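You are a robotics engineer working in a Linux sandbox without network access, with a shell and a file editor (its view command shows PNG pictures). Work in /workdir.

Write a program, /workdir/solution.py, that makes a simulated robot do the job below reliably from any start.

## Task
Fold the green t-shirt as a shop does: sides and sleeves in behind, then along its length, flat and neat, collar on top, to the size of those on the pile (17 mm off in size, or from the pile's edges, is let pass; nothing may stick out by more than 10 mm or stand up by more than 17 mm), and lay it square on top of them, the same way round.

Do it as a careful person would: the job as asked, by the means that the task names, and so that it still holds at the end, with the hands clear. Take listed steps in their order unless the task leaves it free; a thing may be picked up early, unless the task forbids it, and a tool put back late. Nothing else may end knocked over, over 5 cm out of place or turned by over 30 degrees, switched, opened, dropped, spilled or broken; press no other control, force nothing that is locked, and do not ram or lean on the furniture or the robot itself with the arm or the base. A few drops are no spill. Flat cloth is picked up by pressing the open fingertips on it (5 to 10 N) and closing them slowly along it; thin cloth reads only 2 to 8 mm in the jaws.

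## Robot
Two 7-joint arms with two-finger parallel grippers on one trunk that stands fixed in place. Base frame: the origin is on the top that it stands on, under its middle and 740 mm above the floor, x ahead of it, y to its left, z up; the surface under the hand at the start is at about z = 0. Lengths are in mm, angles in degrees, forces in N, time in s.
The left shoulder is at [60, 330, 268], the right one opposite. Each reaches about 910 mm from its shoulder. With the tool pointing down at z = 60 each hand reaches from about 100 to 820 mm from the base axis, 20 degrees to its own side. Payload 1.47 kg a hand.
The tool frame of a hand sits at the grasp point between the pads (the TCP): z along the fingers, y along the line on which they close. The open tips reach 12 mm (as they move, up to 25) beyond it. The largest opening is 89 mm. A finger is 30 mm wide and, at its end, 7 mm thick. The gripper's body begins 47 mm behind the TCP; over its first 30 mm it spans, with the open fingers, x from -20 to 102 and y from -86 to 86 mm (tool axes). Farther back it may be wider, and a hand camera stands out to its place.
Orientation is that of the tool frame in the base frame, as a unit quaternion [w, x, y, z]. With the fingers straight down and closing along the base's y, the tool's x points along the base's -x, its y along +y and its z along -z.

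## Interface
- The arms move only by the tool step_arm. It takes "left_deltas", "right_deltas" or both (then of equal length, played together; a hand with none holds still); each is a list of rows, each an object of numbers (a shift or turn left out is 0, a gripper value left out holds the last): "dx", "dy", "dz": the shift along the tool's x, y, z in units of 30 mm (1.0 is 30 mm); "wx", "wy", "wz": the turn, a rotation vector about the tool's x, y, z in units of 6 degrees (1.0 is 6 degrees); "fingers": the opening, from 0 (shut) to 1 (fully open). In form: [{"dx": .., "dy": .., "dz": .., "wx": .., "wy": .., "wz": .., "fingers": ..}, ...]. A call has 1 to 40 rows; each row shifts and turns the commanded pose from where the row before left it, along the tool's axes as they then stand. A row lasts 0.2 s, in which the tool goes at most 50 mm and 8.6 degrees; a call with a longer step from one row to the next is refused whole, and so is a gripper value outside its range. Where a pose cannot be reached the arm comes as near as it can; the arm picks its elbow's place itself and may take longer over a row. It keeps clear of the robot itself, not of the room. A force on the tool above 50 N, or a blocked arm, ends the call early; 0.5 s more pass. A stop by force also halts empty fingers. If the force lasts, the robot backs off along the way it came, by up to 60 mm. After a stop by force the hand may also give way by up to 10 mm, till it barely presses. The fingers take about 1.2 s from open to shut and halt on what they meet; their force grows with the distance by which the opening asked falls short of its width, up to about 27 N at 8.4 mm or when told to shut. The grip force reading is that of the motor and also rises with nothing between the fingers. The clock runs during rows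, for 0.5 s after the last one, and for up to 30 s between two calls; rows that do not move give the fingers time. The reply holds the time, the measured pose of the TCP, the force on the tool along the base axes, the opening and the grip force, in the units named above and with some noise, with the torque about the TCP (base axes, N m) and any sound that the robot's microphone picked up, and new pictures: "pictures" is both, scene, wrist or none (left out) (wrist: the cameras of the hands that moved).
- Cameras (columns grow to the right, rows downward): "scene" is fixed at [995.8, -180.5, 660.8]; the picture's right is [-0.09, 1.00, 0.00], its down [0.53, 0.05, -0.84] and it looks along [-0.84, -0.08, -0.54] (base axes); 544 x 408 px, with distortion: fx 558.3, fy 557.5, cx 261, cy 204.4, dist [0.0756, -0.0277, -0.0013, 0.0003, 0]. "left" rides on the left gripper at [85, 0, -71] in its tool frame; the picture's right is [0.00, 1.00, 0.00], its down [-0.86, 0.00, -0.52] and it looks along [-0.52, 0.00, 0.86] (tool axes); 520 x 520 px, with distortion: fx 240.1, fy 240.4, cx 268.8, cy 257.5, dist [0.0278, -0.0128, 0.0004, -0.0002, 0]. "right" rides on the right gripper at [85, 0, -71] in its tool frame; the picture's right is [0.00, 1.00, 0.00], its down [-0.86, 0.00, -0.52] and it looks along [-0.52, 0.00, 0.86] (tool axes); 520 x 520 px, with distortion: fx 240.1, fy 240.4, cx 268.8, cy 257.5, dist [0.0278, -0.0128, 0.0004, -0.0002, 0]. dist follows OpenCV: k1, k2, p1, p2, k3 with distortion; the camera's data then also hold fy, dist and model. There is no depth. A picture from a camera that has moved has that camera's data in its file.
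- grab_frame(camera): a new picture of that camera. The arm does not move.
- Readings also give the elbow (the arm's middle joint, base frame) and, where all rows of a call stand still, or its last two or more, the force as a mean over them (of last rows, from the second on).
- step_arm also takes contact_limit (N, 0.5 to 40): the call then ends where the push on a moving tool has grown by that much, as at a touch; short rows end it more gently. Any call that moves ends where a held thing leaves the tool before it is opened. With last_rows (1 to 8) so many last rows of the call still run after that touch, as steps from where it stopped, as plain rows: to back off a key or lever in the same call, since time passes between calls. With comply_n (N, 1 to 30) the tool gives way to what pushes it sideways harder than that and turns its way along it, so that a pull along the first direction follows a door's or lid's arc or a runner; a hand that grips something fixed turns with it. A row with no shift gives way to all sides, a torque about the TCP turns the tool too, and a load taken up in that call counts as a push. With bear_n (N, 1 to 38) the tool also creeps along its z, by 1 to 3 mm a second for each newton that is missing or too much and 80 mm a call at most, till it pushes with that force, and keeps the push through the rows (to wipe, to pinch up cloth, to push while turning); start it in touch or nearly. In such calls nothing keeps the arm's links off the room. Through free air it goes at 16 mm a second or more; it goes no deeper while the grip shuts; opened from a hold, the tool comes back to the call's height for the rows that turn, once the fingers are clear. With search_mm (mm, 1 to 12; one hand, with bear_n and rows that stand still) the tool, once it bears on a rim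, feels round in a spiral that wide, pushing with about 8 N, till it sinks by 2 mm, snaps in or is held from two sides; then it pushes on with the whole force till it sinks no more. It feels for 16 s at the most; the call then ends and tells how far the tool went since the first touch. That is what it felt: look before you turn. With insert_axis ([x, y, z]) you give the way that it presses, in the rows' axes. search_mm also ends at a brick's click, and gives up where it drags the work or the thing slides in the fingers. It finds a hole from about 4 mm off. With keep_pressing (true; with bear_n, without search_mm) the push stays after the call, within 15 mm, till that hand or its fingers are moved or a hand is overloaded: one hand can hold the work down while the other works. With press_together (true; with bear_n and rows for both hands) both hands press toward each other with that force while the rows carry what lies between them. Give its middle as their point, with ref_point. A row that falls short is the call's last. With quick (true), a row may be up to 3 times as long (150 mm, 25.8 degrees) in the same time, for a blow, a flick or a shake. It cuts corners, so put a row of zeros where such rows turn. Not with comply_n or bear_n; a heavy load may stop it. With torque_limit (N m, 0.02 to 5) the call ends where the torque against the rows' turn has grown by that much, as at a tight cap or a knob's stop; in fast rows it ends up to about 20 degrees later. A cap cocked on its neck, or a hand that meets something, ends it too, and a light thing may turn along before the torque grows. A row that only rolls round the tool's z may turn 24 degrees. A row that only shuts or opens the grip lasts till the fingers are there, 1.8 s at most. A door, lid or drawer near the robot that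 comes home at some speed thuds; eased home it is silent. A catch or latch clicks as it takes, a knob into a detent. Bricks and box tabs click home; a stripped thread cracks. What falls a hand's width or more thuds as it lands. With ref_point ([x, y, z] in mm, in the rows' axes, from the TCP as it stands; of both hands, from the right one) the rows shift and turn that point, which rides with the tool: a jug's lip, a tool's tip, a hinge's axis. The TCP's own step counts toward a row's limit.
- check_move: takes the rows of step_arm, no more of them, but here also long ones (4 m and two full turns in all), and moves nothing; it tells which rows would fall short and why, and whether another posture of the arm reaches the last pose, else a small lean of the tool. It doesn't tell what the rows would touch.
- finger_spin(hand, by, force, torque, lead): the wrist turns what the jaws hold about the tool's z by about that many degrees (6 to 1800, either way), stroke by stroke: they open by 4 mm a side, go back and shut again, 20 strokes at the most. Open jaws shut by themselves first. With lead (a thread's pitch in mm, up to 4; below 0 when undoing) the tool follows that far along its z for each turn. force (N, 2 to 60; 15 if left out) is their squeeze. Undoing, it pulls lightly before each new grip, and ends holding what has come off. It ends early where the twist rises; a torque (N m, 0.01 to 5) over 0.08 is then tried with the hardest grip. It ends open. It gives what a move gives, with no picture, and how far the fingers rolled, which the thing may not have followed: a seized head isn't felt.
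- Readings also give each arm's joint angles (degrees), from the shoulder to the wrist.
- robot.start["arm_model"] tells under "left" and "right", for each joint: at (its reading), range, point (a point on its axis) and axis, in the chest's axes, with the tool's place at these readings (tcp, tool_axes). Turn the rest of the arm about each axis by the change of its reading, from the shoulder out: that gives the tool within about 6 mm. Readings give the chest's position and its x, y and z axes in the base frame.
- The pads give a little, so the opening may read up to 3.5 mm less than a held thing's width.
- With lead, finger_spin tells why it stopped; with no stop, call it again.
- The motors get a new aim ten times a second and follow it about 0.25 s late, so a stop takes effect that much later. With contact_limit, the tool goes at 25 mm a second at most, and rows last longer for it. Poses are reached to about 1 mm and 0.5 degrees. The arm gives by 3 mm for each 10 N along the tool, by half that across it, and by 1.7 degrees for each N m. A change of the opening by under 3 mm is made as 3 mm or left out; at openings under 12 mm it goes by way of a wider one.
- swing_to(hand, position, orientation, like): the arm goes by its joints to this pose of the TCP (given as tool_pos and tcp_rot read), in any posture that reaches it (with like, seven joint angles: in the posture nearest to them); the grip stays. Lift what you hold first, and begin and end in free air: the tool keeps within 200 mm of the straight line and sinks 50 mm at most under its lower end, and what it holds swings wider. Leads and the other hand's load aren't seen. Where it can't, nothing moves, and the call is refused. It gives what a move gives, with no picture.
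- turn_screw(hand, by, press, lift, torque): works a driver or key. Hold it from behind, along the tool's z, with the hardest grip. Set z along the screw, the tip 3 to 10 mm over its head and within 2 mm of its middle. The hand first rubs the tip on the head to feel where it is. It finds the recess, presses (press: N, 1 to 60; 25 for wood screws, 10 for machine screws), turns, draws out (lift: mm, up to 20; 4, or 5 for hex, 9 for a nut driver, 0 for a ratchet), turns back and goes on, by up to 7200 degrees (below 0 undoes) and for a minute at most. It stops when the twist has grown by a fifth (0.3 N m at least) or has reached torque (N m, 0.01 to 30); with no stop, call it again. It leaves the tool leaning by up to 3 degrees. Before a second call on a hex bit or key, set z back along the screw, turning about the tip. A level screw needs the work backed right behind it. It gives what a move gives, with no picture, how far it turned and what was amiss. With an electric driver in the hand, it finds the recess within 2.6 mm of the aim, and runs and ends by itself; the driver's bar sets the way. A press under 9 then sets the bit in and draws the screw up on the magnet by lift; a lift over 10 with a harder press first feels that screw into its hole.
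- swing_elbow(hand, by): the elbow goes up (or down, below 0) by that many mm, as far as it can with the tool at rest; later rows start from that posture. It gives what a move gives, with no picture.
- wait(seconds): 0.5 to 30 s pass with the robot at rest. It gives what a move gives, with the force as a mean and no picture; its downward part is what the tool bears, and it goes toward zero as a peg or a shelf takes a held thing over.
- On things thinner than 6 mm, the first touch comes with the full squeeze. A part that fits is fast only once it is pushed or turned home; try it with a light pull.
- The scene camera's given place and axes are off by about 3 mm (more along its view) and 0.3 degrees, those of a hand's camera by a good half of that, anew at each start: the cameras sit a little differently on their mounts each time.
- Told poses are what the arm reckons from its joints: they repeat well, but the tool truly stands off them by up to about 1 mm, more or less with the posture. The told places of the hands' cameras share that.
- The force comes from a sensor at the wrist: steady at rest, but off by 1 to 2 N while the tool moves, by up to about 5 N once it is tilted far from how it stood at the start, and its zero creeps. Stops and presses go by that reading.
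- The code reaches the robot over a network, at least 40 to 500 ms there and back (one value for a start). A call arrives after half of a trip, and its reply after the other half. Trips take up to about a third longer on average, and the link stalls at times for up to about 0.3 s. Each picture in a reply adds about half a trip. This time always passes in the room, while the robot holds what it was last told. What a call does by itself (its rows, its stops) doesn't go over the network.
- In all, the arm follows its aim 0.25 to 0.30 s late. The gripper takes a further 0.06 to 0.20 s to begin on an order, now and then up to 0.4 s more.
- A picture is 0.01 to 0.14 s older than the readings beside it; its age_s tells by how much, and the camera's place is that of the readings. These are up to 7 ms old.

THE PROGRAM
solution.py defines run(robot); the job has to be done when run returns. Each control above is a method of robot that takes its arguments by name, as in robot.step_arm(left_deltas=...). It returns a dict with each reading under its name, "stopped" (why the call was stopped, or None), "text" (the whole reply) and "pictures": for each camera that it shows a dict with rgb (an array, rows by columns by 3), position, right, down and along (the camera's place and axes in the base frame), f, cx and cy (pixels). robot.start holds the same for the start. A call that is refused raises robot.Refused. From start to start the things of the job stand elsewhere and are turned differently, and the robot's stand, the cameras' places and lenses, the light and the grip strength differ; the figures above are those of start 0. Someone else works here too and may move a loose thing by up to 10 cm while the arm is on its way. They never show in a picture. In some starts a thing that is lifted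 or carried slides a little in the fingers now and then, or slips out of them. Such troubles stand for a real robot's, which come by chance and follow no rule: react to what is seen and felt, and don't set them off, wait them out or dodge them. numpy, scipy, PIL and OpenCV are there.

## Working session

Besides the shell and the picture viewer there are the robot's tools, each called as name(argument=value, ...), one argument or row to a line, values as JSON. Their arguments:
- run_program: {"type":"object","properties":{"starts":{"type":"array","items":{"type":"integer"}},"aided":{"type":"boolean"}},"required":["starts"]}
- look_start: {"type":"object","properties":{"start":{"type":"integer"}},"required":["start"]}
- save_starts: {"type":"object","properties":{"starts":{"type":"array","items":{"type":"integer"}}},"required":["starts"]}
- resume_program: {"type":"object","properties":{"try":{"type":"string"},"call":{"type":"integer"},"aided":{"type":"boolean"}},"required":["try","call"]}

Start 0 reads:
clock: 0.0
left_tool_pos: [499.7, -15.7, 315.4]
left_tcp_rot: [0.0, 0.0, 1.0, 0.0]
left_ft_force: [0.0, 0.0, 0.0]
left_torque: [0.0, 0.0, 0.0]
left_finger_gap: 88.8
left_finger_force: 0.0
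left_joint angles: [23.4, 17.2, 18.2, 81.6, -5.4, 82.1, -138.3]
left_elbow: [176.9, 261.1, 533.0]
right_tool_pos: [413.6, -488.9, 266.8]
right_tcp_rot: [0.0, -0.001, 1.0, -0.001]
right_ft_force: [0.0, 0.0, 0.0]
right_torque: [0.0, 0.0, 0.0]
right_finger_gap: 88.8
right_finger_force: 0.0
right_joint angles: [-66.8, -22.1, 37.1, 127.7, 13.8, 70.7, 143.5]
right_elbow: [60.9, -251.8, 555.1]
chest position: [0.0, -0.1, 268.0]
chest axes: [[1.0, 0.0, 0.0], [0.0, 1.0, 0.0], [0.0, 0.0, 1.0]]
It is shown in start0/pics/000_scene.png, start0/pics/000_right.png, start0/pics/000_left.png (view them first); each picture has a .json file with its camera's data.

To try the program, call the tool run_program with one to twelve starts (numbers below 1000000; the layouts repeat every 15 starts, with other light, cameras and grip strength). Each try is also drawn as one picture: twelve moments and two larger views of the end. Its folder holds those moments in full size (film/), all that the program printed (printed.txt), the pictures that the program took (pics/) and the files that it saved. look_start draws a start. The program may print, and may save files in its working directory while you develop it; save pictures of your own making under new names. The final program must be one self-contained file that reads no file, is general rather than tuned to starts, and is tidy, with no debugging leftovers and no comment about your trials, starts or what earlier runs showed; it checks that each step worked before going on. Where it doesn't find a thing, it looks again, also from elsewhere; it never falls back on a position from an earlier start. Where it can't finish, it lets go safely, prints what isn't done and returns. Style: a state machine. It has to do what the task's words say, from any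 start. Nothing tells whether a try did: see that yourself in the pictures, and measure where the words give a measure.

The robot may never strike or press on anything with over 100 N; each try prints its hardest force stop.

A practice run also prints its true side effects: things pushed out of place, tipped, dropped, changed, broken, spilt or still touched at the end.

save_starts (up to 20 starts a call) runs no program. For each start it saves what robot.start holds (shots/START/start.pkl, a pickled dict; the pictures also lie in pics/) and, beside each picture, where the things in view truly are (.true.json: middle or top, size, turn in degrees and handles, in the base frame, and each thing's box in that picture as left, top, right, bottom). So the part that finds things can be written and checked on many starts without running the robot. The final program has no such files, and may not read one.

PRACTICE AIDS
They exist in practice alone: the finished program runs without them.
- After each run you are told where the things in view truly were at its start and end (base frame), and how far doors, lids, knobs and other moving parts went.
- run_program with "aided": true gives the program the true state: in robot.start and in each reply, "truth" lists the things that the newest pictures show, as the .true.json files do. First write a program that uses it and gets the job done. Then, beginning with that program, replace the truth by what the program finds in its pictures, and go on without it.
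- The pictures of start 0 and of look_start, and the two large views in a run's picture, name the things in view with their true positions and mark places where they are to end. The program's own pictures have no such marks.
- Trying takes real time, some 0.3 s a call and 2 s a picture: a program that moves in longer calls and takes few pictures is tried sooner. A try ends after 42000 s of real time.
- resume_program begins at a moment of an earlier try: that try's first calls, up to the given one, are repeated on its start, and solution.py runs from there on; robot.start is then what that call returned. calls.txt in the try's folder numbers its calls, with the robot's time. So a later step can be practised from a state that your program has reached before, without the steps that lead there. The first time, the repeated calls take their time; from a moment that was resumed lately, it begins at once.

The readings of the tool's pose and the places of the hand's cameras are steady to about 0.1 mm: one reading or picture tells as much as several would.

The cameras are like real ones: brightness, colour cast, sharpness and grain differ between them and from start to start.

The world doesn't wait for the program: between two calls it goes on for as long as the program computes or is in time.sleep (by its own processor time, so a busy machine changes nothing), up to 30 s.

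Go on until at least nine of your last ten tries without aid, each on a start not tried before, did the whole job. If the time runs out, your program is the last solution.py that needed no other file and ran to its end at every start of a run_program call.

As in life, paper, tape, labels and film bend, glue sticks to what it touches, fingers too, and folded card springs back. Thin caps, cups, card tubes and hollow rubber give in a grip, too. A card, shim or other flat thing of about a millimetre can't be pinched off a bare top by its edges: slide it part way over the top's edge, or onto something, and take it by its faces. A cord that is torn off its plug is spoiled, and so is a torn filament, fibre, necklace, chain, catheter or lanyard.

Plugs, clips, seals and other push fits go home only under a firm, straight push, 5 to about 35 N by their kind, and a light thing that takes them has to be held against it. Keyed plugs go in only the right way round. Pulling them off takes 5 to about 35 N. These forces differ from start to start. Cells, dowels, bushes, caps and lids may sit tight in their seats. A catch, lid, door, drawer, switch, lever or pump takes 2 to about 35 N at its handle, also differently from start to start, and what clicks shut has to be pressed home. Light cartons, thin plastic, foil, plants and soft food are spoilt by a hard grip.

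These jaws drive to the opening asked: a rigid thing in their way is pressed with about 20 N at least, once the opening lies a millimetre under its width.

```bash
cd /workdir; ls -laR . | head -50; cat start0/pics/*.json; nproc; free -g; python3 -c "import numpy, scipy, cv2; print(numpy.__version__, scipy.__version__, cv2.__version__)"
```

```text
.:
total 16
drwxr-xr-x  4 agent agent 4096 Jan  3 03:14 .
drwxr-xr-x 22 root  root  4096 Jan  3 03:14 ..
drwxr-xr-x  2 agent agent 4096 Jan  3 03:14 pics
drwxr-xr-x  3 agent agent 4096 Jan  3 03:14 start0

./pics:
total 8
drwxr-xr-x 2 agent agent 4096 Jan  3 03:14 .
drwxr-xr-x 4 agent agent 4096 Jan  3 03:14 ..

./start0:
total 12
drwxr-xr-x 3 agent agent 4096 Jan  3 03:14 .
drwxr-xr-x 4 agent agent 4096 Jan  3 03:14 ..
drwxr-xr-x 2 agent agent 4096 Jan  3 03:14 pics

./start0/pics:
total 980
drwxr-xr-x 2 agent agent   4096 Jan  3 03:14 .
drwxr-xr-x 3 agent agent   4096 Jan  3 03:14 ..
-rw-r--r-- 1 agent agent    272 Jan  1  1970 000_left.json
-rw-r--r-- 1 agent agent 366261 Jan  1  1970 000_left.png
-rw-r--r-- 1 agent agent    274 Jan  1  1970 000_right.json
-rw-r--r-- 1 agent agent 288104 Jan  1  1970 000_right.png
-rw-r--r-- 1 agent agent    273 Jan  1  1970 000_scene.json
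-rw-r--r-- 1 agent agent 321429 Jan  1  1970 000_scene.png
{"position": [415.4, -14.9, 386.9], "right": [-0.0016, 1.0, -0.0002], "down": [0.8564, 0.0016, 0.5164], "along": [0.5164, 0.0006, -0.8564], "f": 240.1, "cx": 268.8, "cy": 257.5, "fy": 240.4, "dist": [0.0278, -0.0128, 0.0004, -0.0002, 0], "model": "radial", "age_s": 0.027}{"position": [328.6, -489.4, 337.6], "right": [-0.0034, 1.0, -0.0031], "down": [0.8558, 0.0046, 0.5173], "along": [0.5173, -0.0008, -0.8558], "f": 240.1, "cx": 268.8, "cy": 257.5, "fy": 240.4, "dist": [0.0278, -0.0128, 0.0004, -0.0002, 0], "model": "radial", "age_s": 0.037}{"position": [995.8, -180.5, 660.8], "right": [-0.0895, 0.996, 0.0], "down": [0.533, 0.0479, -0.8448], "along": [-0.8414, -0.0756, -0.5351], "f": 558.3, "cx": 261.0, "cy": 204.4, "fy": 557.5, "dist": [0.0756, -0.0277, -0.0013, 0.0003, 0], "model": "radial", "age_s": 0.094}2
               total        used        free      shared  buff/cache   available
Mem:               3           0           3           0           0           3
Swap:              0           0           0
2.3.5 1.16.1 4.12.0
```

View /workdir/start0/pics/000_scene.png

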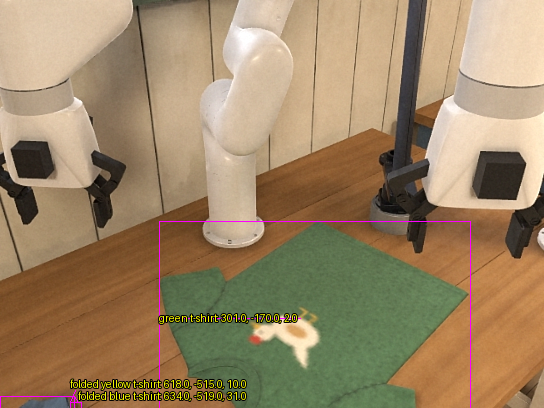

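View /workdir/start0/pics/000_left.png

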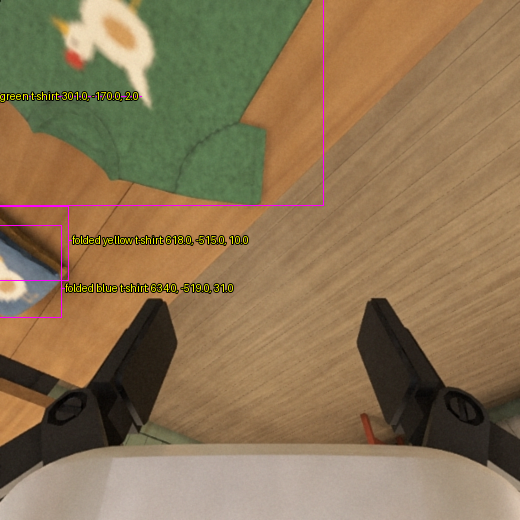

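View /workdir/start0/pics/000_right.png

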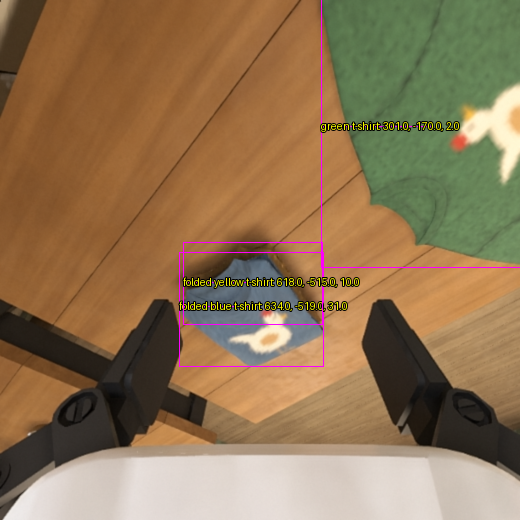

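save_starts(
  starts=[0,1,2,3,4,5,6,7,8,9,10,11,12,13,14,15,16,17,18,19],
)

```text
shots/0: start.pkl, pics/000_scene.true.json, pics/000_right.true.json, pics/000_left.true.json
shots/1: start.pkl, pics/000_scene.true.json, pics/000_right.true.json, pics/000_left.true.json
shots/2: start.pkl, pics/000_scene.true.json, pics/000_right.true.json, pics/000_left.true.json
shots/3: start.pkl, pics/000_scene.true.json, pics/000_right.true.json, pics/000_left.true.json
shots/4: start.pkl, pics/000_scene.true.json, pics/000_right.true.json, pics/000_left.true.json
shots/5: start.pkl, pics/000_scene.true.json, pics/000_right.true.json, pics/000_left.true.json
shots/6: start.pkl, pics/000_scene.true.json, pics/000_right.true.json, pics/000_left.true.json
shots/7: start.pkl, pics/000_scene.true.json, pics/000_right.true.json, pics/000_left.true.json
shots/8: start.pkl, pics/000_scene.true.json, pics/000_right.true.json, pics/000_left.true.json
shots/9: start.pkl, pics/000_scene.true.json, pics/000_right.true.json, pics/000_left.true.json
shots/10: start.pkl, pics/000_scene.true.json, pics/000_right.true.json, pics/000_left.true.json
shots/11: start.pkl, pics/000_scene.true.json, pics/000_right.true.json, pics/000_left.true.json
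shots/12: start.pkl, pics/000_scene.true.json, pics/000_right.true.json, pics/000_left.true.json
shots/13: start.pkl, pics/000_scene.true.json, pics/000_right.true.json, pics/000_left.true.json
shots/14: start.pkl, pics/000_scene.true.json, pics/000_right.true.json, pics/000_left.true.json
shots/15: start.pkl, pics/000_scene.true.json, pics/000_right.true.json, pics/000_left.true.json
shots/16: start.pkl, pics/000_scene.true.json, pics/000_right.true.json, pics/000_left.true.json
shots/17: start.pkl, pics/000_scene.true.json, pics/000_right.true.json, pics/000_left.true.json
shots/18: start.pkl, pics/000_scene.true.json, pics/000_right.true.json, pics/000_left.true.json
shots/19: start.pkl, pics/000_scene.true.json, pics/000_right.true.json, pics/000_left.true.json
```

look_start(
  start=1,
)

```text
clock: 0.0
left_tool_pos: [397.3, 439.4, 286.6]
left_tcp_rot: [0.0, 0.0, 1.0, 0.0]
left_ft_force: [0.0, 0.0, 0.0]
left_torque: [0.0, 0.0, 0.0]
left_finger_gap: 88.8
left_finger_force: 0.1
left_joint angles: [-34.3, -24.9, 13.6, 130.6, 5.9, 73.8, 156.5]
left_elbow: [3.1, 276.1, 555.0]
right_tool_pos: [511.3, 0.3, 286.2]
right_tcp_rot: [0.0, 0.002, 1.0, 0.002]
right_ft_force: [0.0, 0.0, 0.0]
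right_torque: [0.0, 0.0, 0.0]
right_finger_gap: 88.8
right_finger_force: 0.1
right_joint angles: [18.6, 17.0, 21.0, 87.0, -6.0, 77.0, -139.6]
right_elbow: [180.0, -270.1, 534.0]
chest position: [0.1, 0.0, 268.1]
chest axes: [[1.0, 0.0, 0.0], [0.0, 1.0, 0.0], [0.0, 0.0, 1.0]]
pictures: runs/002_start1/pics/000_scene.png, runs/002_start1/pics/000_right.png, runs/002_start1/pics/000_left.png
```

```bash
cd /workdir; cat shots/0/pics/000_scene.true.json; echo; cat shots/0/pics/000_right.true.json; echo; python3 -c "
import pickle,pprint
d=pickle.load(open('shots/0/start.pkl','rb'))
for k,v in d.items():
    if k=='pictures':
        for c,p in v.items(): print(c,{a:(b if a!='rgb' else b.shape) for a,b in p.items()})
    else: print(k, v)
"
```

```text
{"time_s": 0.0, "things": [{"name": "green t-shirt", "centre": [301.0, -170.0, 2.0], "corners": [[238.0, -440.0, 3.0], [546.0, -40.0, 3.0], [220.0, 103.0, 2.0], [16.0, -160.0, 2.0]], "top_z": 8.0, "own_corners": [[220.0, 103.0, 2.0], [16.0, -160.0, 2.0], [238.0, -440.0, 3.0], [546.0, -40.0, 3.0]], "lies_open": 1.0, "neck": [462.0, -294.0, 2.0], "box": [159, 221, 470, 419]}, {"name": "folded blue t-shirt", "centre": [634.0, -519.0, 31.0], "size": [189.0, 229.0, 21.0], "yaw": 125.0, "tilt": 0, "foot_top_z": [21.0, 42.0], "box": [0, 396, 74, 420]}, {"name": "folded yellow t-shirt", "centre": [618.0, -515.0, 10.0], "size": [189.0, 229.0, 21.0], "yaw": 123.0, "tilt": 0, "foot_top_z": [-2.0, 22.0], "box": [70, 402, 81, 419]}]}
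{"time_s": 0.0, "things": [{"name": "green t-shirt", "centre": [301.0, -170.0, 2.0], "corners": [[238.0, -440.0, 3.0], [546.0, -40.0, 3.0], [220.0, 103.0, 2.0], [16.0, -160.0, 2.0]], "top_z": 8.0, "own_corners": [[220.0, 103.0, 2.0], [16.0, -160.0, 2.0], [238.0, -440.0, 3.0], [546.0, -40.0, 3.0]], "lies_open": 1.0, "neck": [462.0, -294.0, 2.0], "box": [321, -17, 544, 267]}, {"name": "folded blue t-shirt", "centre": [634.0, -519.0, 31.0], "size": [189.0, 229.0, 21.0], "yaw": 125.0, "tilt": 0, "foot_top_z": [21.0, 42.0], "box": [179, 252, 323, 366]}, {"name": "folded yellow t-shirt", "centre": [618.0, -515.0, 10.0], "size": [189.0, 229.0, 21.0], "yaw": 123.0, "tilt": 0, "foot_top_z": [-2.0, 22.0], "box": [183, 242, 322, 324]}]}
stopped None
text clock: 0.0
left_tool_pos: [499.7, -15.7, 315.4]
left_tcp_rot: [0.0, 0.0, 1.0, 0.0]
left_ft_force: [0.0, 0.0, 0.0]
left_torque: [0.0, 0.0, 0.0]
left_finger_gap: 88.8
left_finger_force: 0.0
left_joint angles: [23.4, 17.2, 18.2, 81.6, -5.4, 82.1, -138.3]
left_elbow: [176.9, 261.1, 533.0]
right_tool_pos: [413.6, -488.9, 266.8]
right_tcp_rot: [0.0, -0.001, 1.0, -0.001]
right_ft_force: [0.0, 0.0, 0.0]
right_torque: [0.0, 0.0, 0.0]
right_finger_gap: 88.8
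right_finger_force: 0.0
right_joint angles: [-66.8, -22.1, 37.1, 127.7, 13.8, 70.7, 143.5]
right_elbow: [60.9, -251.8, 555.1]
chest position: [0.0, -0.1, 268.0]
chest axes: [[1.0, 0.0, 0.0], [0.0, 1.0, 0.0], [0.0, 0.0, 1.0]]
clock 0.0
left_tool_pos [499.7, -15.7, 315.4]
left_tcp_rot [0.0, 0.0, 1.0, 0.0]
left_ft_force [0.0, 0.0, 0.0]
left_torque [0.0, 0.0, 0.0]
left_finger_gap 88.8
left_finger_force 0.0
left_joint angles [23.4, 17.2, 18.2, 81.6, -5.4, 82.1, -138.3]
left_elbow [176.9, 261.1, 533.0]
right_tool_pos [413.6, -488.9, 266.8]
right_tcp_rot [0.0, -0.001, 1.0, -0.001]
right_ft_force [0.0, 0.0, 0.0]
right_torque [0.0, 0.0, 0.0]
right_finger_gap 88.8
right_finger_force 0.0
right_joint angles [-66.8, -22.1, 37.1, 127.7, 13.8, 70.7, 143.5]
right_elbow [60.9, -251.8, 555.1]
chest position [0.0, -0.1, 268.0]
chest axes [[1.0, 0.0, 0.0], [0.0, 1.0, 0.0], [0.0, 0.0, 1.0]]
scene {'position': array([ 995.8, -180.5,  660.8]), 'right': array([-0.0895,  0.996 ,  0.    ]), 'down': array([ 0.533 ,  0.0479, -0.8448]), 'along': array([-0.8414, -0.0756, -0.5351]), 'f': 558.3, 'cx': 261.0, 'cy': 204.4, 'fy': 557.5, 'dist': array([ 0.0756, -0.0277, -0.0013,  0.0003,  0.    ]), 'model': 'radial', 'age_s': 0.094, 'rgb': (408, 544, 3)}
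right {'position': array([ 328.6, -489.4,  337.6]), 'right': array([-0.0034,  1.    , -0.0031]), 'down': array([0.8558, 0.0046, 0.5173]), 'along': array([ 5.173e-01, -8.000e-04, -8.558e-01]), 'f': 240.1, 'cx': 268.8, 'cy': 257.5, 'fy': 240.4, 'dist': array([ 0.0278, -0.0128,  0.0004, -0.0002,  0.    ]), 'model': 'radial', 'age_s': 0.037, 'rgb': (520, 520, 3)}
left {'position': array([415.4, -14.9, 386.9]), 'right': array([-1.6e-03,  1.0e+00, -2.0e-04]), 'down': array([0.8564, 0.0016, 0.5164]), 'along': array([ 5.164e-01,  6.000e-04, -8.564e-01]), 'f': 240.1, 'cx': 268.8, 'cy': 257.5, 'fy': 240.4, 'dist': array([ 0.0278, -0.0128,  0.0004, -0.0002,  0.    ]), 'model': 'radial', 'age_s': 0.027, 'rgb': (520, 520, 3)}
arm_model {'left': {'at': [23.42, 17.24, 18.22, 81.58, -5.37, 82.1, -138.35], 'range': [[-175.0, 175.0], [-116.0, 118.0], [-175.0, 175.0], [-3.0, 181.0], [-175.0, 175.0], [-95.0, 178.0], [-175.0, 175.0]], 'point': [[60.0, 330.0, 0.0], [60.0, 330.0, 0.0], [139.7, 295.5, 279.9], [176.8, 261.5, 265.1], [443.2, 34.5, 294.1], [443.2, 34.5, 294.1], [499.9, -15.9, 197.0]], 'axis': [[0.0, 0.0, -1.0], [0.3975, 0.9176, 0.0], [-0.2719, 0.1178, -0.9551], [0.6516, 0.7528, -0.0927], [-0.7403, 0.6578, 0.1385], [0.6643, 0.7475, 0.0], [0.0009, -0.0008, 1.0]], 'slides': [False, False, False, False, False, False, False], 'tcp': [499.8, -15.8, 47.2], 'tool_axes': [[-1.0, -0.0005, 0.0009], [-0.0005, 1.0, 0.0008], [-0.0009, 0.0008, -1.0]]}, 'right': {'at': [-66.79, -22.15, 37.12, 127.7, 13.85, 70.74, 143.47], 'range': [[-175.0, 175.0], [-116.0, 118.0], [-175.0, 175.0], [-3.0, 181.0], [-175.0, 175.0], [-95.0, 178.0], [-175.0, 175.0]], 'point': [[60.0, -330.0, 0.0], [60.0, -330.0, 0.0], [16.5, -228.5, 271.4], [60.9, -251.6, 287.2], [352.2, -443.3, 245.7], [352.2, -443.3, 245.7], [413.4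, -488.6, 148.8]], 'axis': [[0.0, 0.0, 1.0], [0.919, 0.3942, 0.0], [-0.1486, 0.3465, 0.9262], [0.5125, 0.828, -0.2275], [0.7601, -0.5607, -0.3286], [0.5932, 0.805, -0.0015], [0.0002, -0.0021, -1.0]], 'slides': [False, False, False, False, False, False, False], 'tcp': [413.4, -488.9, -1.0], 'tool_axes': [[-1.0, -0.0024, -0.0002], [-0.0024, 1.0, -0.0021], [0.0002, -0.0021, -1.0]]}}
```

```bash
cd /workdir; mkdir -p tmp; cat > tmp/mont.py <<'E'
import pickle, numpy as np, cv2
for g in range(3):
    rows=[]
    for s in range(g*5,g*5+5):
        d=pickle.load(open(f'shots/{s}/start.pkl','rb'))
        ims=[]
        for c in ['scene','left','right']:
            im=d['pictures'][c]['rgb']
            h=340; im=cv2.resize(im,(int(im.shape[1]*h/im.shape[0]),h),interpolation=cv2.INTER_AREA)
            if c=='scene': im=cv2.resize(im,(453,340))
            ims.append(im)
        r=np.hstack(ims).copy(); cv2.putText(r,str(s),(5,30),0,1,(255,0,0),2); rows.append(r)
    cv2.imwrite(f'tmp/m{g}.png',np.vstack(rows)[...,::-1])
E
python3 tmp/mont.py
```

```text
(no output)
```

View /workdir/tmp/m0.png

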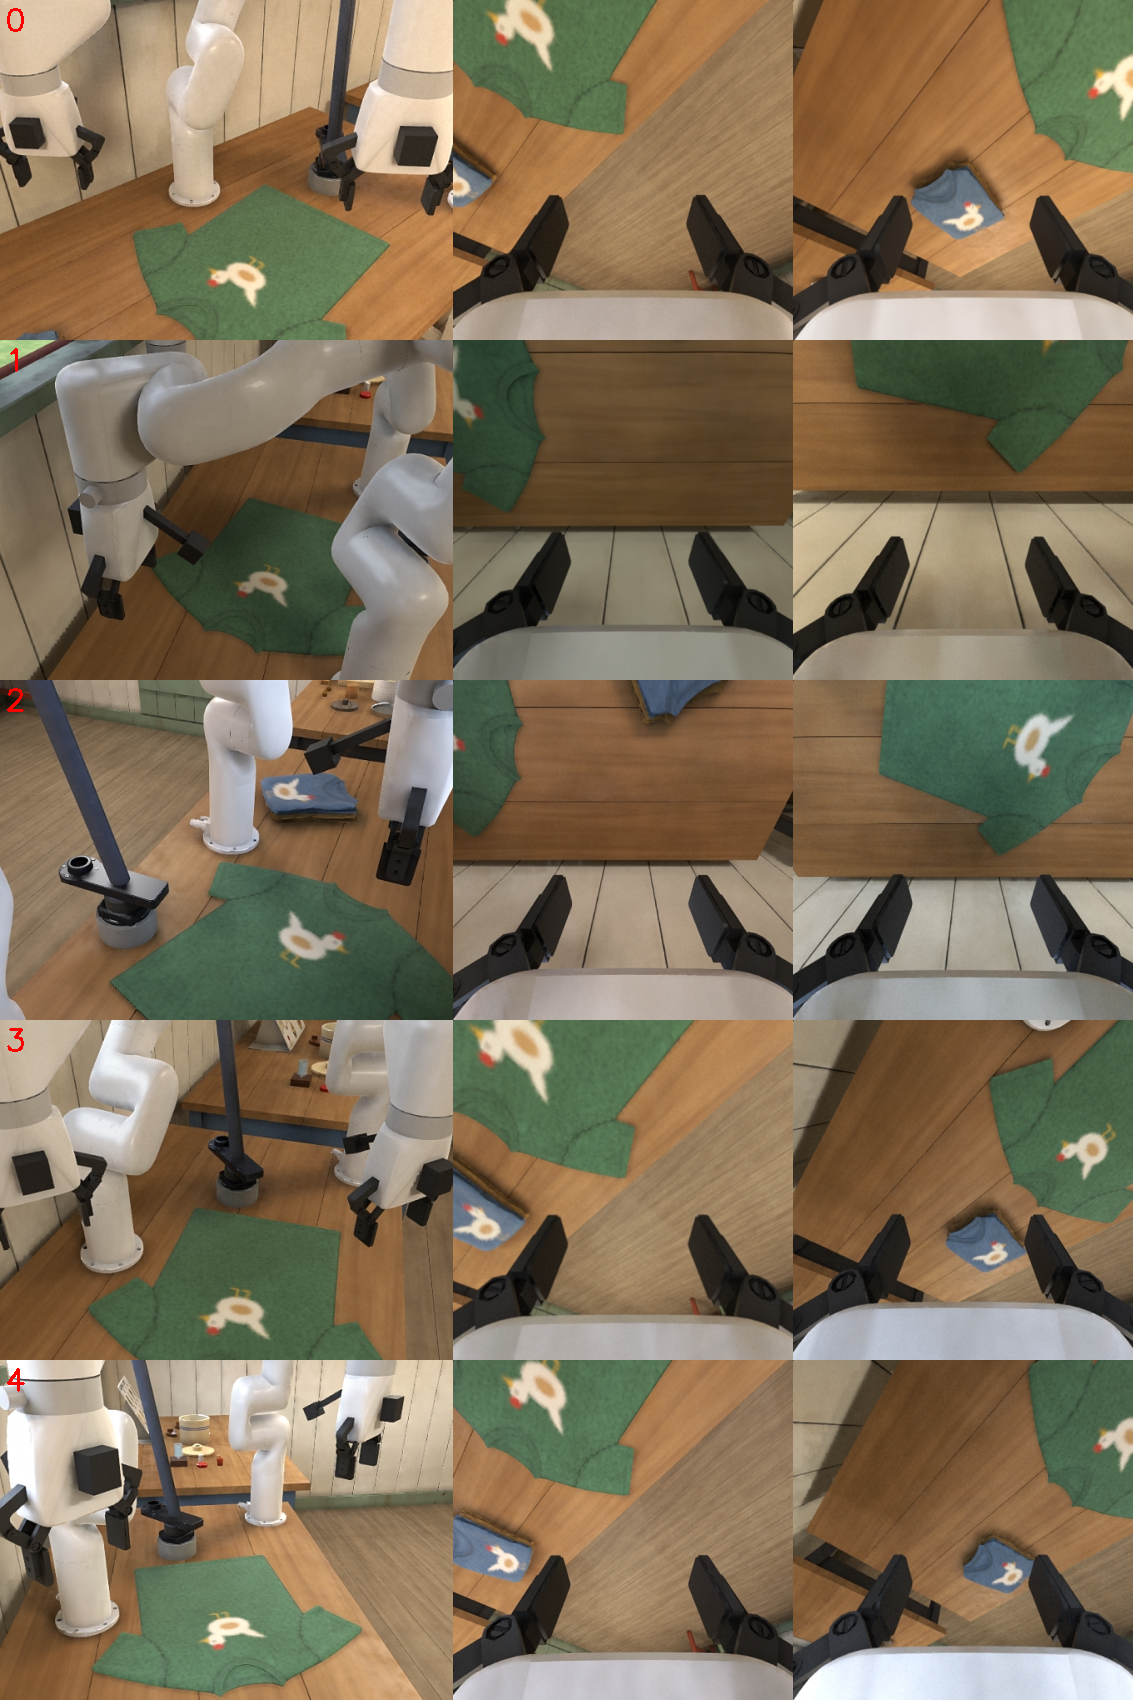

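View /workdir/tmp/m1.png

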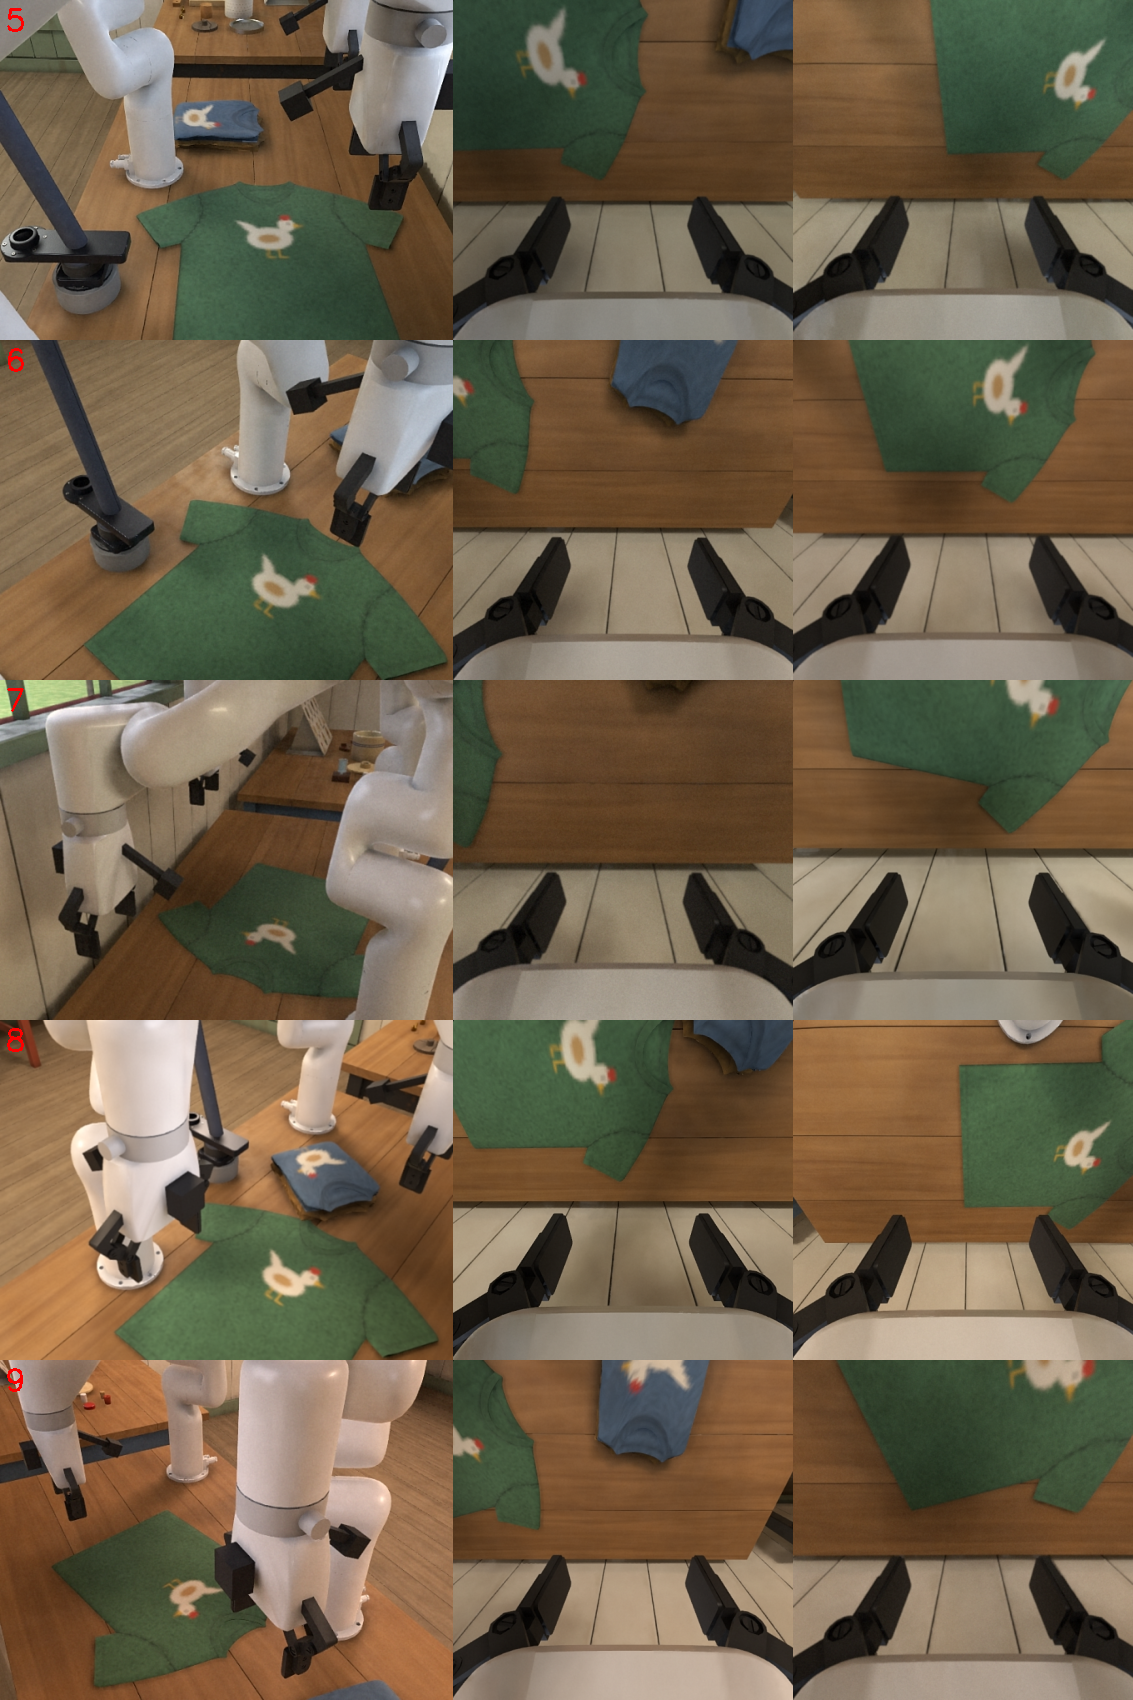

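View /workdir/tmp/m2.png

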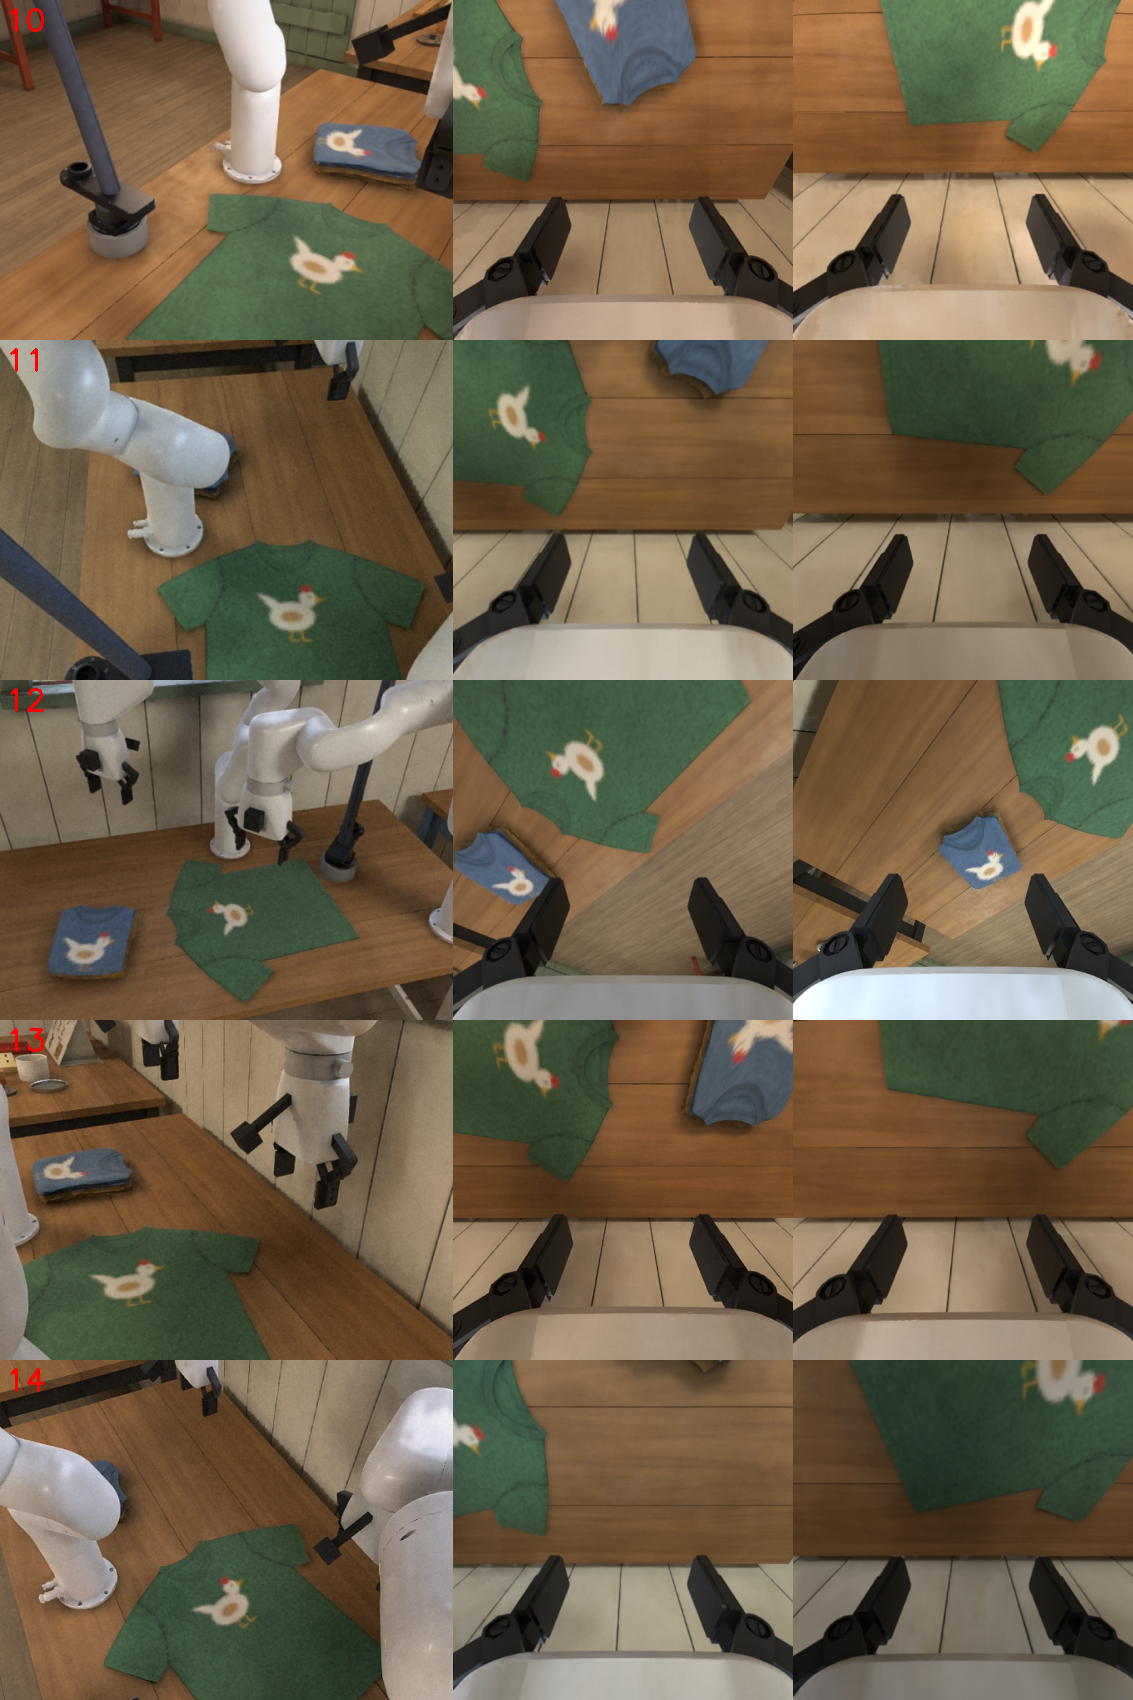

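```bash
cd /workdir; python3 -c "
import json,pickle,numpy as np
for s in range(20):
    th={}
    for c in ['scene','left','right']:
        for t in json.load(open(f'shots/{s}/pics/000_{c}.true.json'))['things']:
            th[t['name']]=t
    d=pickle.load(open(f'shots/{s}/start.pkl','rb'))
    print(s, d['left_tool_pos'], d['right_tool_pos'], d['pictures']['scene']['position'], d['arm_model']['left']['point'][0],d['chest position'])
    for n,t in th.items():
        t=dict(t); t.pop('box'); t.pop('corners',0); t.pop('name')
        print('    ',n,json.dumps(t).replace('.0',''))
"
```

```text
0 [499.7, -15.7, 315.4] [413.6, -488.9, 266.8] [ 995.8 -180.5  660.8] [60.0, 330.0, 0.0] [0.0, -0.1, 268.0]
     green t-shirt {"centre": [301, -170, 2], "top_z": 8, "own_corners": [[220, 103, 2], [16, -160, 2], [238, -440, 3], [546, -40, 3]], "lies_open": 1, "neck": [462, -294, 2]}
     folded blue t-shirt {"centre": [634, -519, 31], "size": [189, 229, 21], "yaw": 125, "tilt": 0, "foot_top_z": [21, 42]}
     folded yellow t-shirt {"centre": [618, -515, 10], "size": [189, 229, 21], "yaw": 123, "tilt": 0, "foot_top_z": [-2, 22]}
1 [397.3, 439.4, 286.6] [511.3, 0.3, 286.2] [155.1 821.1 718.5] [60.0, 330.0, 0.0] [0.1, 0.0, 268.1]
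     green t-shirt {"centre": [266, 61, 2], "top_z": 9, "own_corners": [[60, -136, 2], [387, -197, 2], [535, 127, 3], [39, 220, 3]], "lies_open": 1, "neck": [303, 260, 2]}
2 [439.1, 478.1, 331.3] [389.8, -38.8, 307.4] [ 373.9 -476.2  580.5] [60.0, 330.0, 0.0] [0.1, -0.0, 267.8]
     green t-shirt {"centre": [276, 42, 2], "top_z": 8, "own_corners": [[36, -112, 2], [346, -235, 2], [553, 55, 3], [84, 241, 3]], "lies_open": 1, "neck": [351, 230, 2]}Traceback (most recent call last):
  File "<string>", line 11, in <module>
    t=dict(t); t.pop('box'); t.pop('corners',0); t.pop('name')
               ~~~~~^^^^^^^
KeyError: 'box'
```

```bash
cd /workdir; python3 -c "
import json,pickle,numpy as np
for s in range(20):
    th={}
    for c in ['scene','left','right']:
        for t in json.load(open(f'shots/{s}/pics/000_{c}.true.json'))['things']:
            th[t['name']]=t
    d=pickle.load(open(f'shots/{s}/start.pkl','rb'))
    print(s, d['left_tool_pos'], d['right_tool_pos'], d['arm_model']['left']['point'][0],d['left_joint angles'][-1],d['right_joint angles'][-1])
    for n,t in th.items():
        t=dict(t); t.pop('box',0); t.pop('corners',0); t.pop('name'); t.pop('lies_open',0); t.pop('tilt',0)
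        if 'neck' in t:
            c=np.array(t['own_corners'])[:,:2]; h=(c[0]+c[1])/2; a=np.array(t['neck'][:2])-h
            t['W']=round(np.linalg.norm(c[0]-c[1]));t['L']=round(np.linalg.norm(a));t['span']=round(np.linalg.norm(c[2]-c[3]));t['ang']=round(np.degrees(np.arctan2(a[1],a[0])))
            t['own_corners']=c.tolist()
        print('    ',n,json.dumps(t).replace('.0','').replace('\"',''))
"
```

```text
0 [499.7, -15.7, 315.4] [413.6, -488.9, 266.8] [60.0, 330.0, 0.0] -138.3 143.5
     green t-shirt {centre: [301, -170, 2], top_z: 8, own_corners: [[220, 103], [16, -160], [238, -440], [546, -40]], neck: [462, -294, 2], W: 333, L: 435, span: 505, ang: -38}
     folded blue t-shirt {centre: [634, -519, 31], size: [189, 229, 21], yaw: 125, foot_top_z: [21, 42]}
     folded yellow t-shirt {centre: [618, -515, 10], size: [189, 229, 21], yaw: 123, foot_top_z: [-2, 22]}
1 [397.3, 439.4, 286.6] [511.3, 0.3, 286.2] [60.0, 330.0, 0.0] 156.5 -139.6
     green t-shirt {centre: [266, 61, 2], top_z: 9, own_corners: [[60, -136], [387, -197], [535, 127], [39, 220]], neck: [303, 260, 2], W: 333, L: 434, span: 505, ang: 79}
2 [439.1, 478.1, 331.3] [389.8, -38.8, 307.4] [60.0, 330.0, 0.0] 147.2 -139.0
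     green t-shirt {centre: [276, 42, 2], top_z: 8, own_corners: [[36, -112], [346, -235], [553, 55], [84, 241]], neck: [351, 230, 2], W: 334, L: 434, span: 505, ang: 68}
     folded blue t-shirt {centre: [177, 552, 31], size: [189, 229, 21], yaw: -61, foot_top_z: [21, 42]}
     folded yellow t-shirt {centre: [189, 547, 10], size: [189, 229, 21], yaw: -63, foot_top_z: [-2, 22]}
3 [462.1, -23.5, 243.7] [296.5, -452.5, 281.9] [60.0, 330.0, 0.0] -136.5 137.0
     green t-shirt {centre: [285, -150, 2], top_z: 9, own_corners: [[227, 130], [2, -115], [198, -413], [540, -42]], neck: [434, -287, 2], W: 333, L: 435, span: 505, ang: -43}
     folded blue t-shirt {centre: [612, -398, 31], size: [189, 229, 21], yaw: 129, foot_top_z: [21, 42]}
     folded yellow t-shirt {centre: [595, -395, 10], size: [189, 229, 21], yaw: 126, foot_top_z: [-2, 22]}
4 [462.8, -15.0, 329.9] [383.4, -533.5, 342.0] [60.0, 330.0, 0.0] -137.8 140.6
     green t-shirt {centre: [271, -152, 2], top_z: 8, own_corners: [[193, 122], [-14, -138], [203, -421], [517, -26]], neck: [429, -279, 2], W: 332, L: 434, span: 505, ang: -39}
     folded blue t-shirt {centre: [689, -433, 31], size: [189, 229, 21], yaw: 150, foot_top_z: [21, 42]}
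5 [411.3, 267.8, 269.7] [381.1, -89.9, 313.7] [60.0, 330.0, 0.0] -162.4 -141.3
     green t-shirt {centre: [308, 81, 2], top_z: 9, own_corners: [[149, -155], [481, -145], [556, 204], [52, 188]], neck: [301, 284, 2], W: 332, L: 434, span: 504, ang: 92}
     folded blue t-shirt {centre: [194, 510, 31], size: [189, 229, 21], yaw: -87, foot_top_z: [21, 42]}
     folded yellow t-shirt {centre: [207, 505, 10], size: [189, 229, 21], yaw: -89, foot_top_z: [-2, 22]}
6 [422.3, 481.8, 318.7] [387.6, 55.6, 332.1] [60.0, 330.0, 0.0] 143.8 -130.0
     green t-shirt {centre: [265, 71, 2], top_z: 8, own_corners: [[100, -162], [433, -159], [516, 187], [12, 184]], neck: [264, 274, 2], W: 333, L: 435, span: 504, ang: 90}
     folded blue t-shirt {centre: [235, 562, 31], size: [189, 229, 21], yaw: -108, foot_top_z: [21, 42]}
     folded yellow t-shirt {centre: [241, 553, 10], size: [189, 229, 21], yaw: -110, foot_top_z: [-2, 22]}
7 [446.6, 471.0, 236.2] [463.0, 15.4, 274.7] [60.0, 330.0, 0.0] 150.6 -137.8
     green t-shirt {centre: [270, 61, 2], top_z: 8, own_corners: [[62, -133], [388, -199], [540, 124], [45, 223]], neck: [310, 260, 2], W: 333, L: 434, span: 505, ang: 79}
     folded blue t-shirt {centre: [162, 551, 31], size: [189, 229, 21], yaw: -65, foot_top_z: [21, 42]}
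     folded yellow t-shirt {centre: [174, 547, 10], size: [189, 229, 21], yaw: -67, foot_top_z: [-2, 22]}
8 [455.2, -81.1, 299.5] [280.2, -429.5, 302.0] [60.0, 330.0, 0.0] -132.9 137.4
     green t-shirt {centre: [315, -214, 2], top_z: 9, own_corners: [[152, -449], [485, -444], [565, -96], [61, -104]], neck: [312, -12, 2], W: 333, L: 435, span: 504, ang: 91}
     folded blue t-shirt {centre: [220, 115, 32], size: [189, 229, 21], yaw: -119, foot_top_z: [21, 44]}
     folded yellow t-shirt {centre: [223, 108, 11], size: [189, 229, 21], yaw: -122, foot_top_z: [-2, 24]}
9 [363.5, 527.5, 327.2] [461.7, 33.2, 236.1] [60.0, 330.0, 0.0] 139.5 -136.5
     green t-shirt {centre: [297, 95, 2], top_z: 8, own_corners: [[194, -171], [516, -87], [511, 270], [25, 139]], neck: [245, 291, 2], W: 333, L: 434, span: 503, ang: 105}
     folded blue t-shirt {centre: [215, 567, 31], size: [189, 229, 21], yaw: -99, foot_top_z: [21, 42]}
     folded yellow t-shirt {centre: [223, 552, 10], size: [189, 229, 21], yaw: -102, foot_top_z: [-2, 22]}
10 [389.2, 508.7, 298.8] [461.7, 28.2, 337.2] [60.0, 330.0, 0.0] 150.3 -137.1
     green t-shirt {centre: [315, 102, 2], top_z: 8, own_corners: [[159, -137], [492, -121], [561, 228], [57, 205]], neck: [305, 305, 2], W: 333, L: 434, span: 505, ang: 93}
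     folded blue t-shirt {centre: [241, 507, 31], size: [189, 229, 21], yaw: -66, foot_top_z: [21, 42]}
     folded yellow t-shirt {centre: [254, 503, 10], size: [189, 229, 21], yaw: -69, foot_top_z: [-2, 22]}
11 [344.0, 368.7, 342.7] [461.8, -34.0, 259.9] [60.0, 330.0, 0.0] 150.8 -143.0
     green t-shirt {centre: [267, 66, 2], top_z: 8, own_corners: [[78, -147], [409, -181], [529, 155], [27, 206]], neck: [287, 268, 2], W: 333, L: 434, span: 505, ang: 84}
     folded blue t-shirt {centre: [106, 528, 31], size: [189, 229, 21], yaw: -109, foot_top_z: [21, 42]}
     folded yellow t-shirt {centre: [112, 519, 10], size: [189, 229, 21], yaw: -112, foot_top_z: [-2, 22]}
12 [383.9, -77.3, 301.9] [408.6, -456.5, 336.1] [60.0, 330.0, 0.0] -128.1 148.1
     green t-shirt {centre: [282, -143, 2], top_z: 8, own_corners: [[223, 136], [-1, -110], [197, -406], [536, -33]], neck: [432, -279, 2], W: 333, L: 434, span: 504, ang: -42}
     folded blue t-shirt {centre: [579, -417, 31], size: [189, 229, 21], yaw: 122, foot_top_z: [21, 42]}
     folded yellow t-shirt {centre: [565, -414, 10], size: [189, 229, 21], yaw: 119, foot_top_z: [-2, 22]}
13 [380.2, 264.3, 315.6] [451.1, -101.7, 238.1] [60.0, 330.0, 0.0] -142.0 -149.9
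     green t-shirt {centre: [233, 21, 2], top_z: 8, own_corners: [[34, -184], [364, -232], [499, 98], [0, 171]], neck: [263, 222, 2], W: 333, L: 435, span: 504, ang: 82}
     folded blue t-shirt {centre: [246, 481, 31], size: [189, 229, 21], yaw: -92, foot_top_z: [21, 42]}
     folded yellow t-shirt {centre: [256, 470, 10], size: [189, 229, 21], yaw: -95, foot_top_z: [-2, 22]}
14 [401.5, 464.9, 267.1] [462.2, 11.7, 232.9] [60.0, 330.0, 0.0] 151.3 -137.8
     green t-shirt {centre: [310, 92, 2], top_z: 8, own_corners: [[195, -169], [520, -100], [533, 256], [39, 152]], neck: [268, 290, 2], W: 332, L: 434, span: 505, ang: 102}
     folded blue t-shirt {centre: [116, 560, 31], size: [189, 229, 21], yaw: -100, foot_top_z: [21, 42]}
     folded yellow t-shirt {centre: [124, 546, 10], size: [189, 229, 21], yaw: -103, foot_top_z: [-2, 22]}
15 [455.5, -82.0, 293.4] [401.7, -513.0, 311.2] [60.0, 330.0, 0.0] -132.5 142.0
     green t-shirt {centre: [301, -170, 2], top_z: 8, own_corners: [[220, 103], [16, -160], [238, -440], [546, -40]], neck: [462, -294, 2], W: 333, L: 435, span: 505, ang: -38}
     folded blue t-shirt {centre: [634, -519, 31], size: [189, 229, 21], yaw: 125, foot_top_z: [21, 42]}
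     folded yellow t-shirt {centre: [618, -514, 10], size: [189, 229, 21], yaw: 123, foot_top_z: [-2, 22]}
16 [415.7, 487.5, 306.6] [462.2, 20.2, 240.7] [60.0, 330.0, 0.0] 154.7 -137.1
     green t-shirt {centre: [266, 61, 2], top_z: 9, own_corners: [[60, -136], [387, -197], [535, 127], [39, 220]], neck: [303, 260, 2], W: 333, L: 434, span: 505, ang: 79}
     folded blue t-shirt {centre: [65, 541, 31], size: [189, 229, 21], yaw: -67, foot_top_z: [21, 42]}
17 [488.5, 386.8, 271.0] [386.4, -67.0, 333.6] [60.0, 330.0, 0.0] 165.5 -141.3
     green t-shirt {centre: [276, 42, 2], top_z: 8, own_corners: [[36, -112], [346, -235], [553, 55], [84, 241]], neck: [351, 230, 2], W: 334, L: 434, span: 505, ang: 68}
     folded yellow t-shirt {centre: [189, 547, 10], size: [189, 229, 21], yaw: -63, foot_top_z: [-2, 22]}
18 [459.0, -59.5, 234.8] [328.4, -481.6, 305.6] [60.0, 330.0, 0.0] -134.6 137.5
     green t-shirt {centre: [285, -150, 2], top_z: 9, own_corners: [[227, 130], [2, -115], [198, -413], [540, -42]], neck: [434, -287, 2], W: 333, L: 435, span: 505, ang: -43}
     folded blue t-shirt {centre: [612, -399, 31], size: [189, 229, 21], yaw: 129, foot_top_z: [21, 42]}
     folded yellow t-shirt {centre: [595, -395, 10], size: [189, 229, 21], yaw: 126, foot_top_z: [-2, 22]}
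19 [463.0, -3.4, 249.0] [366.8, -520.2, 329.5] [60.0, 330.0, 0.0] -138.8 139.4
     green t-shirt {centre: [271, -152, 2], top_z: 8, own_corners: [[193, 122], [-14, -138], [203, -421], [517, -26]], neck: [429, -279, 2], W: 332, L: 434, span: 505, ang: -39}
     folded blue t-shirt {centre: [689, -433, 31], size: [189, 229, 21], yaw: 150, foot_top_z: [21, 42]}
```

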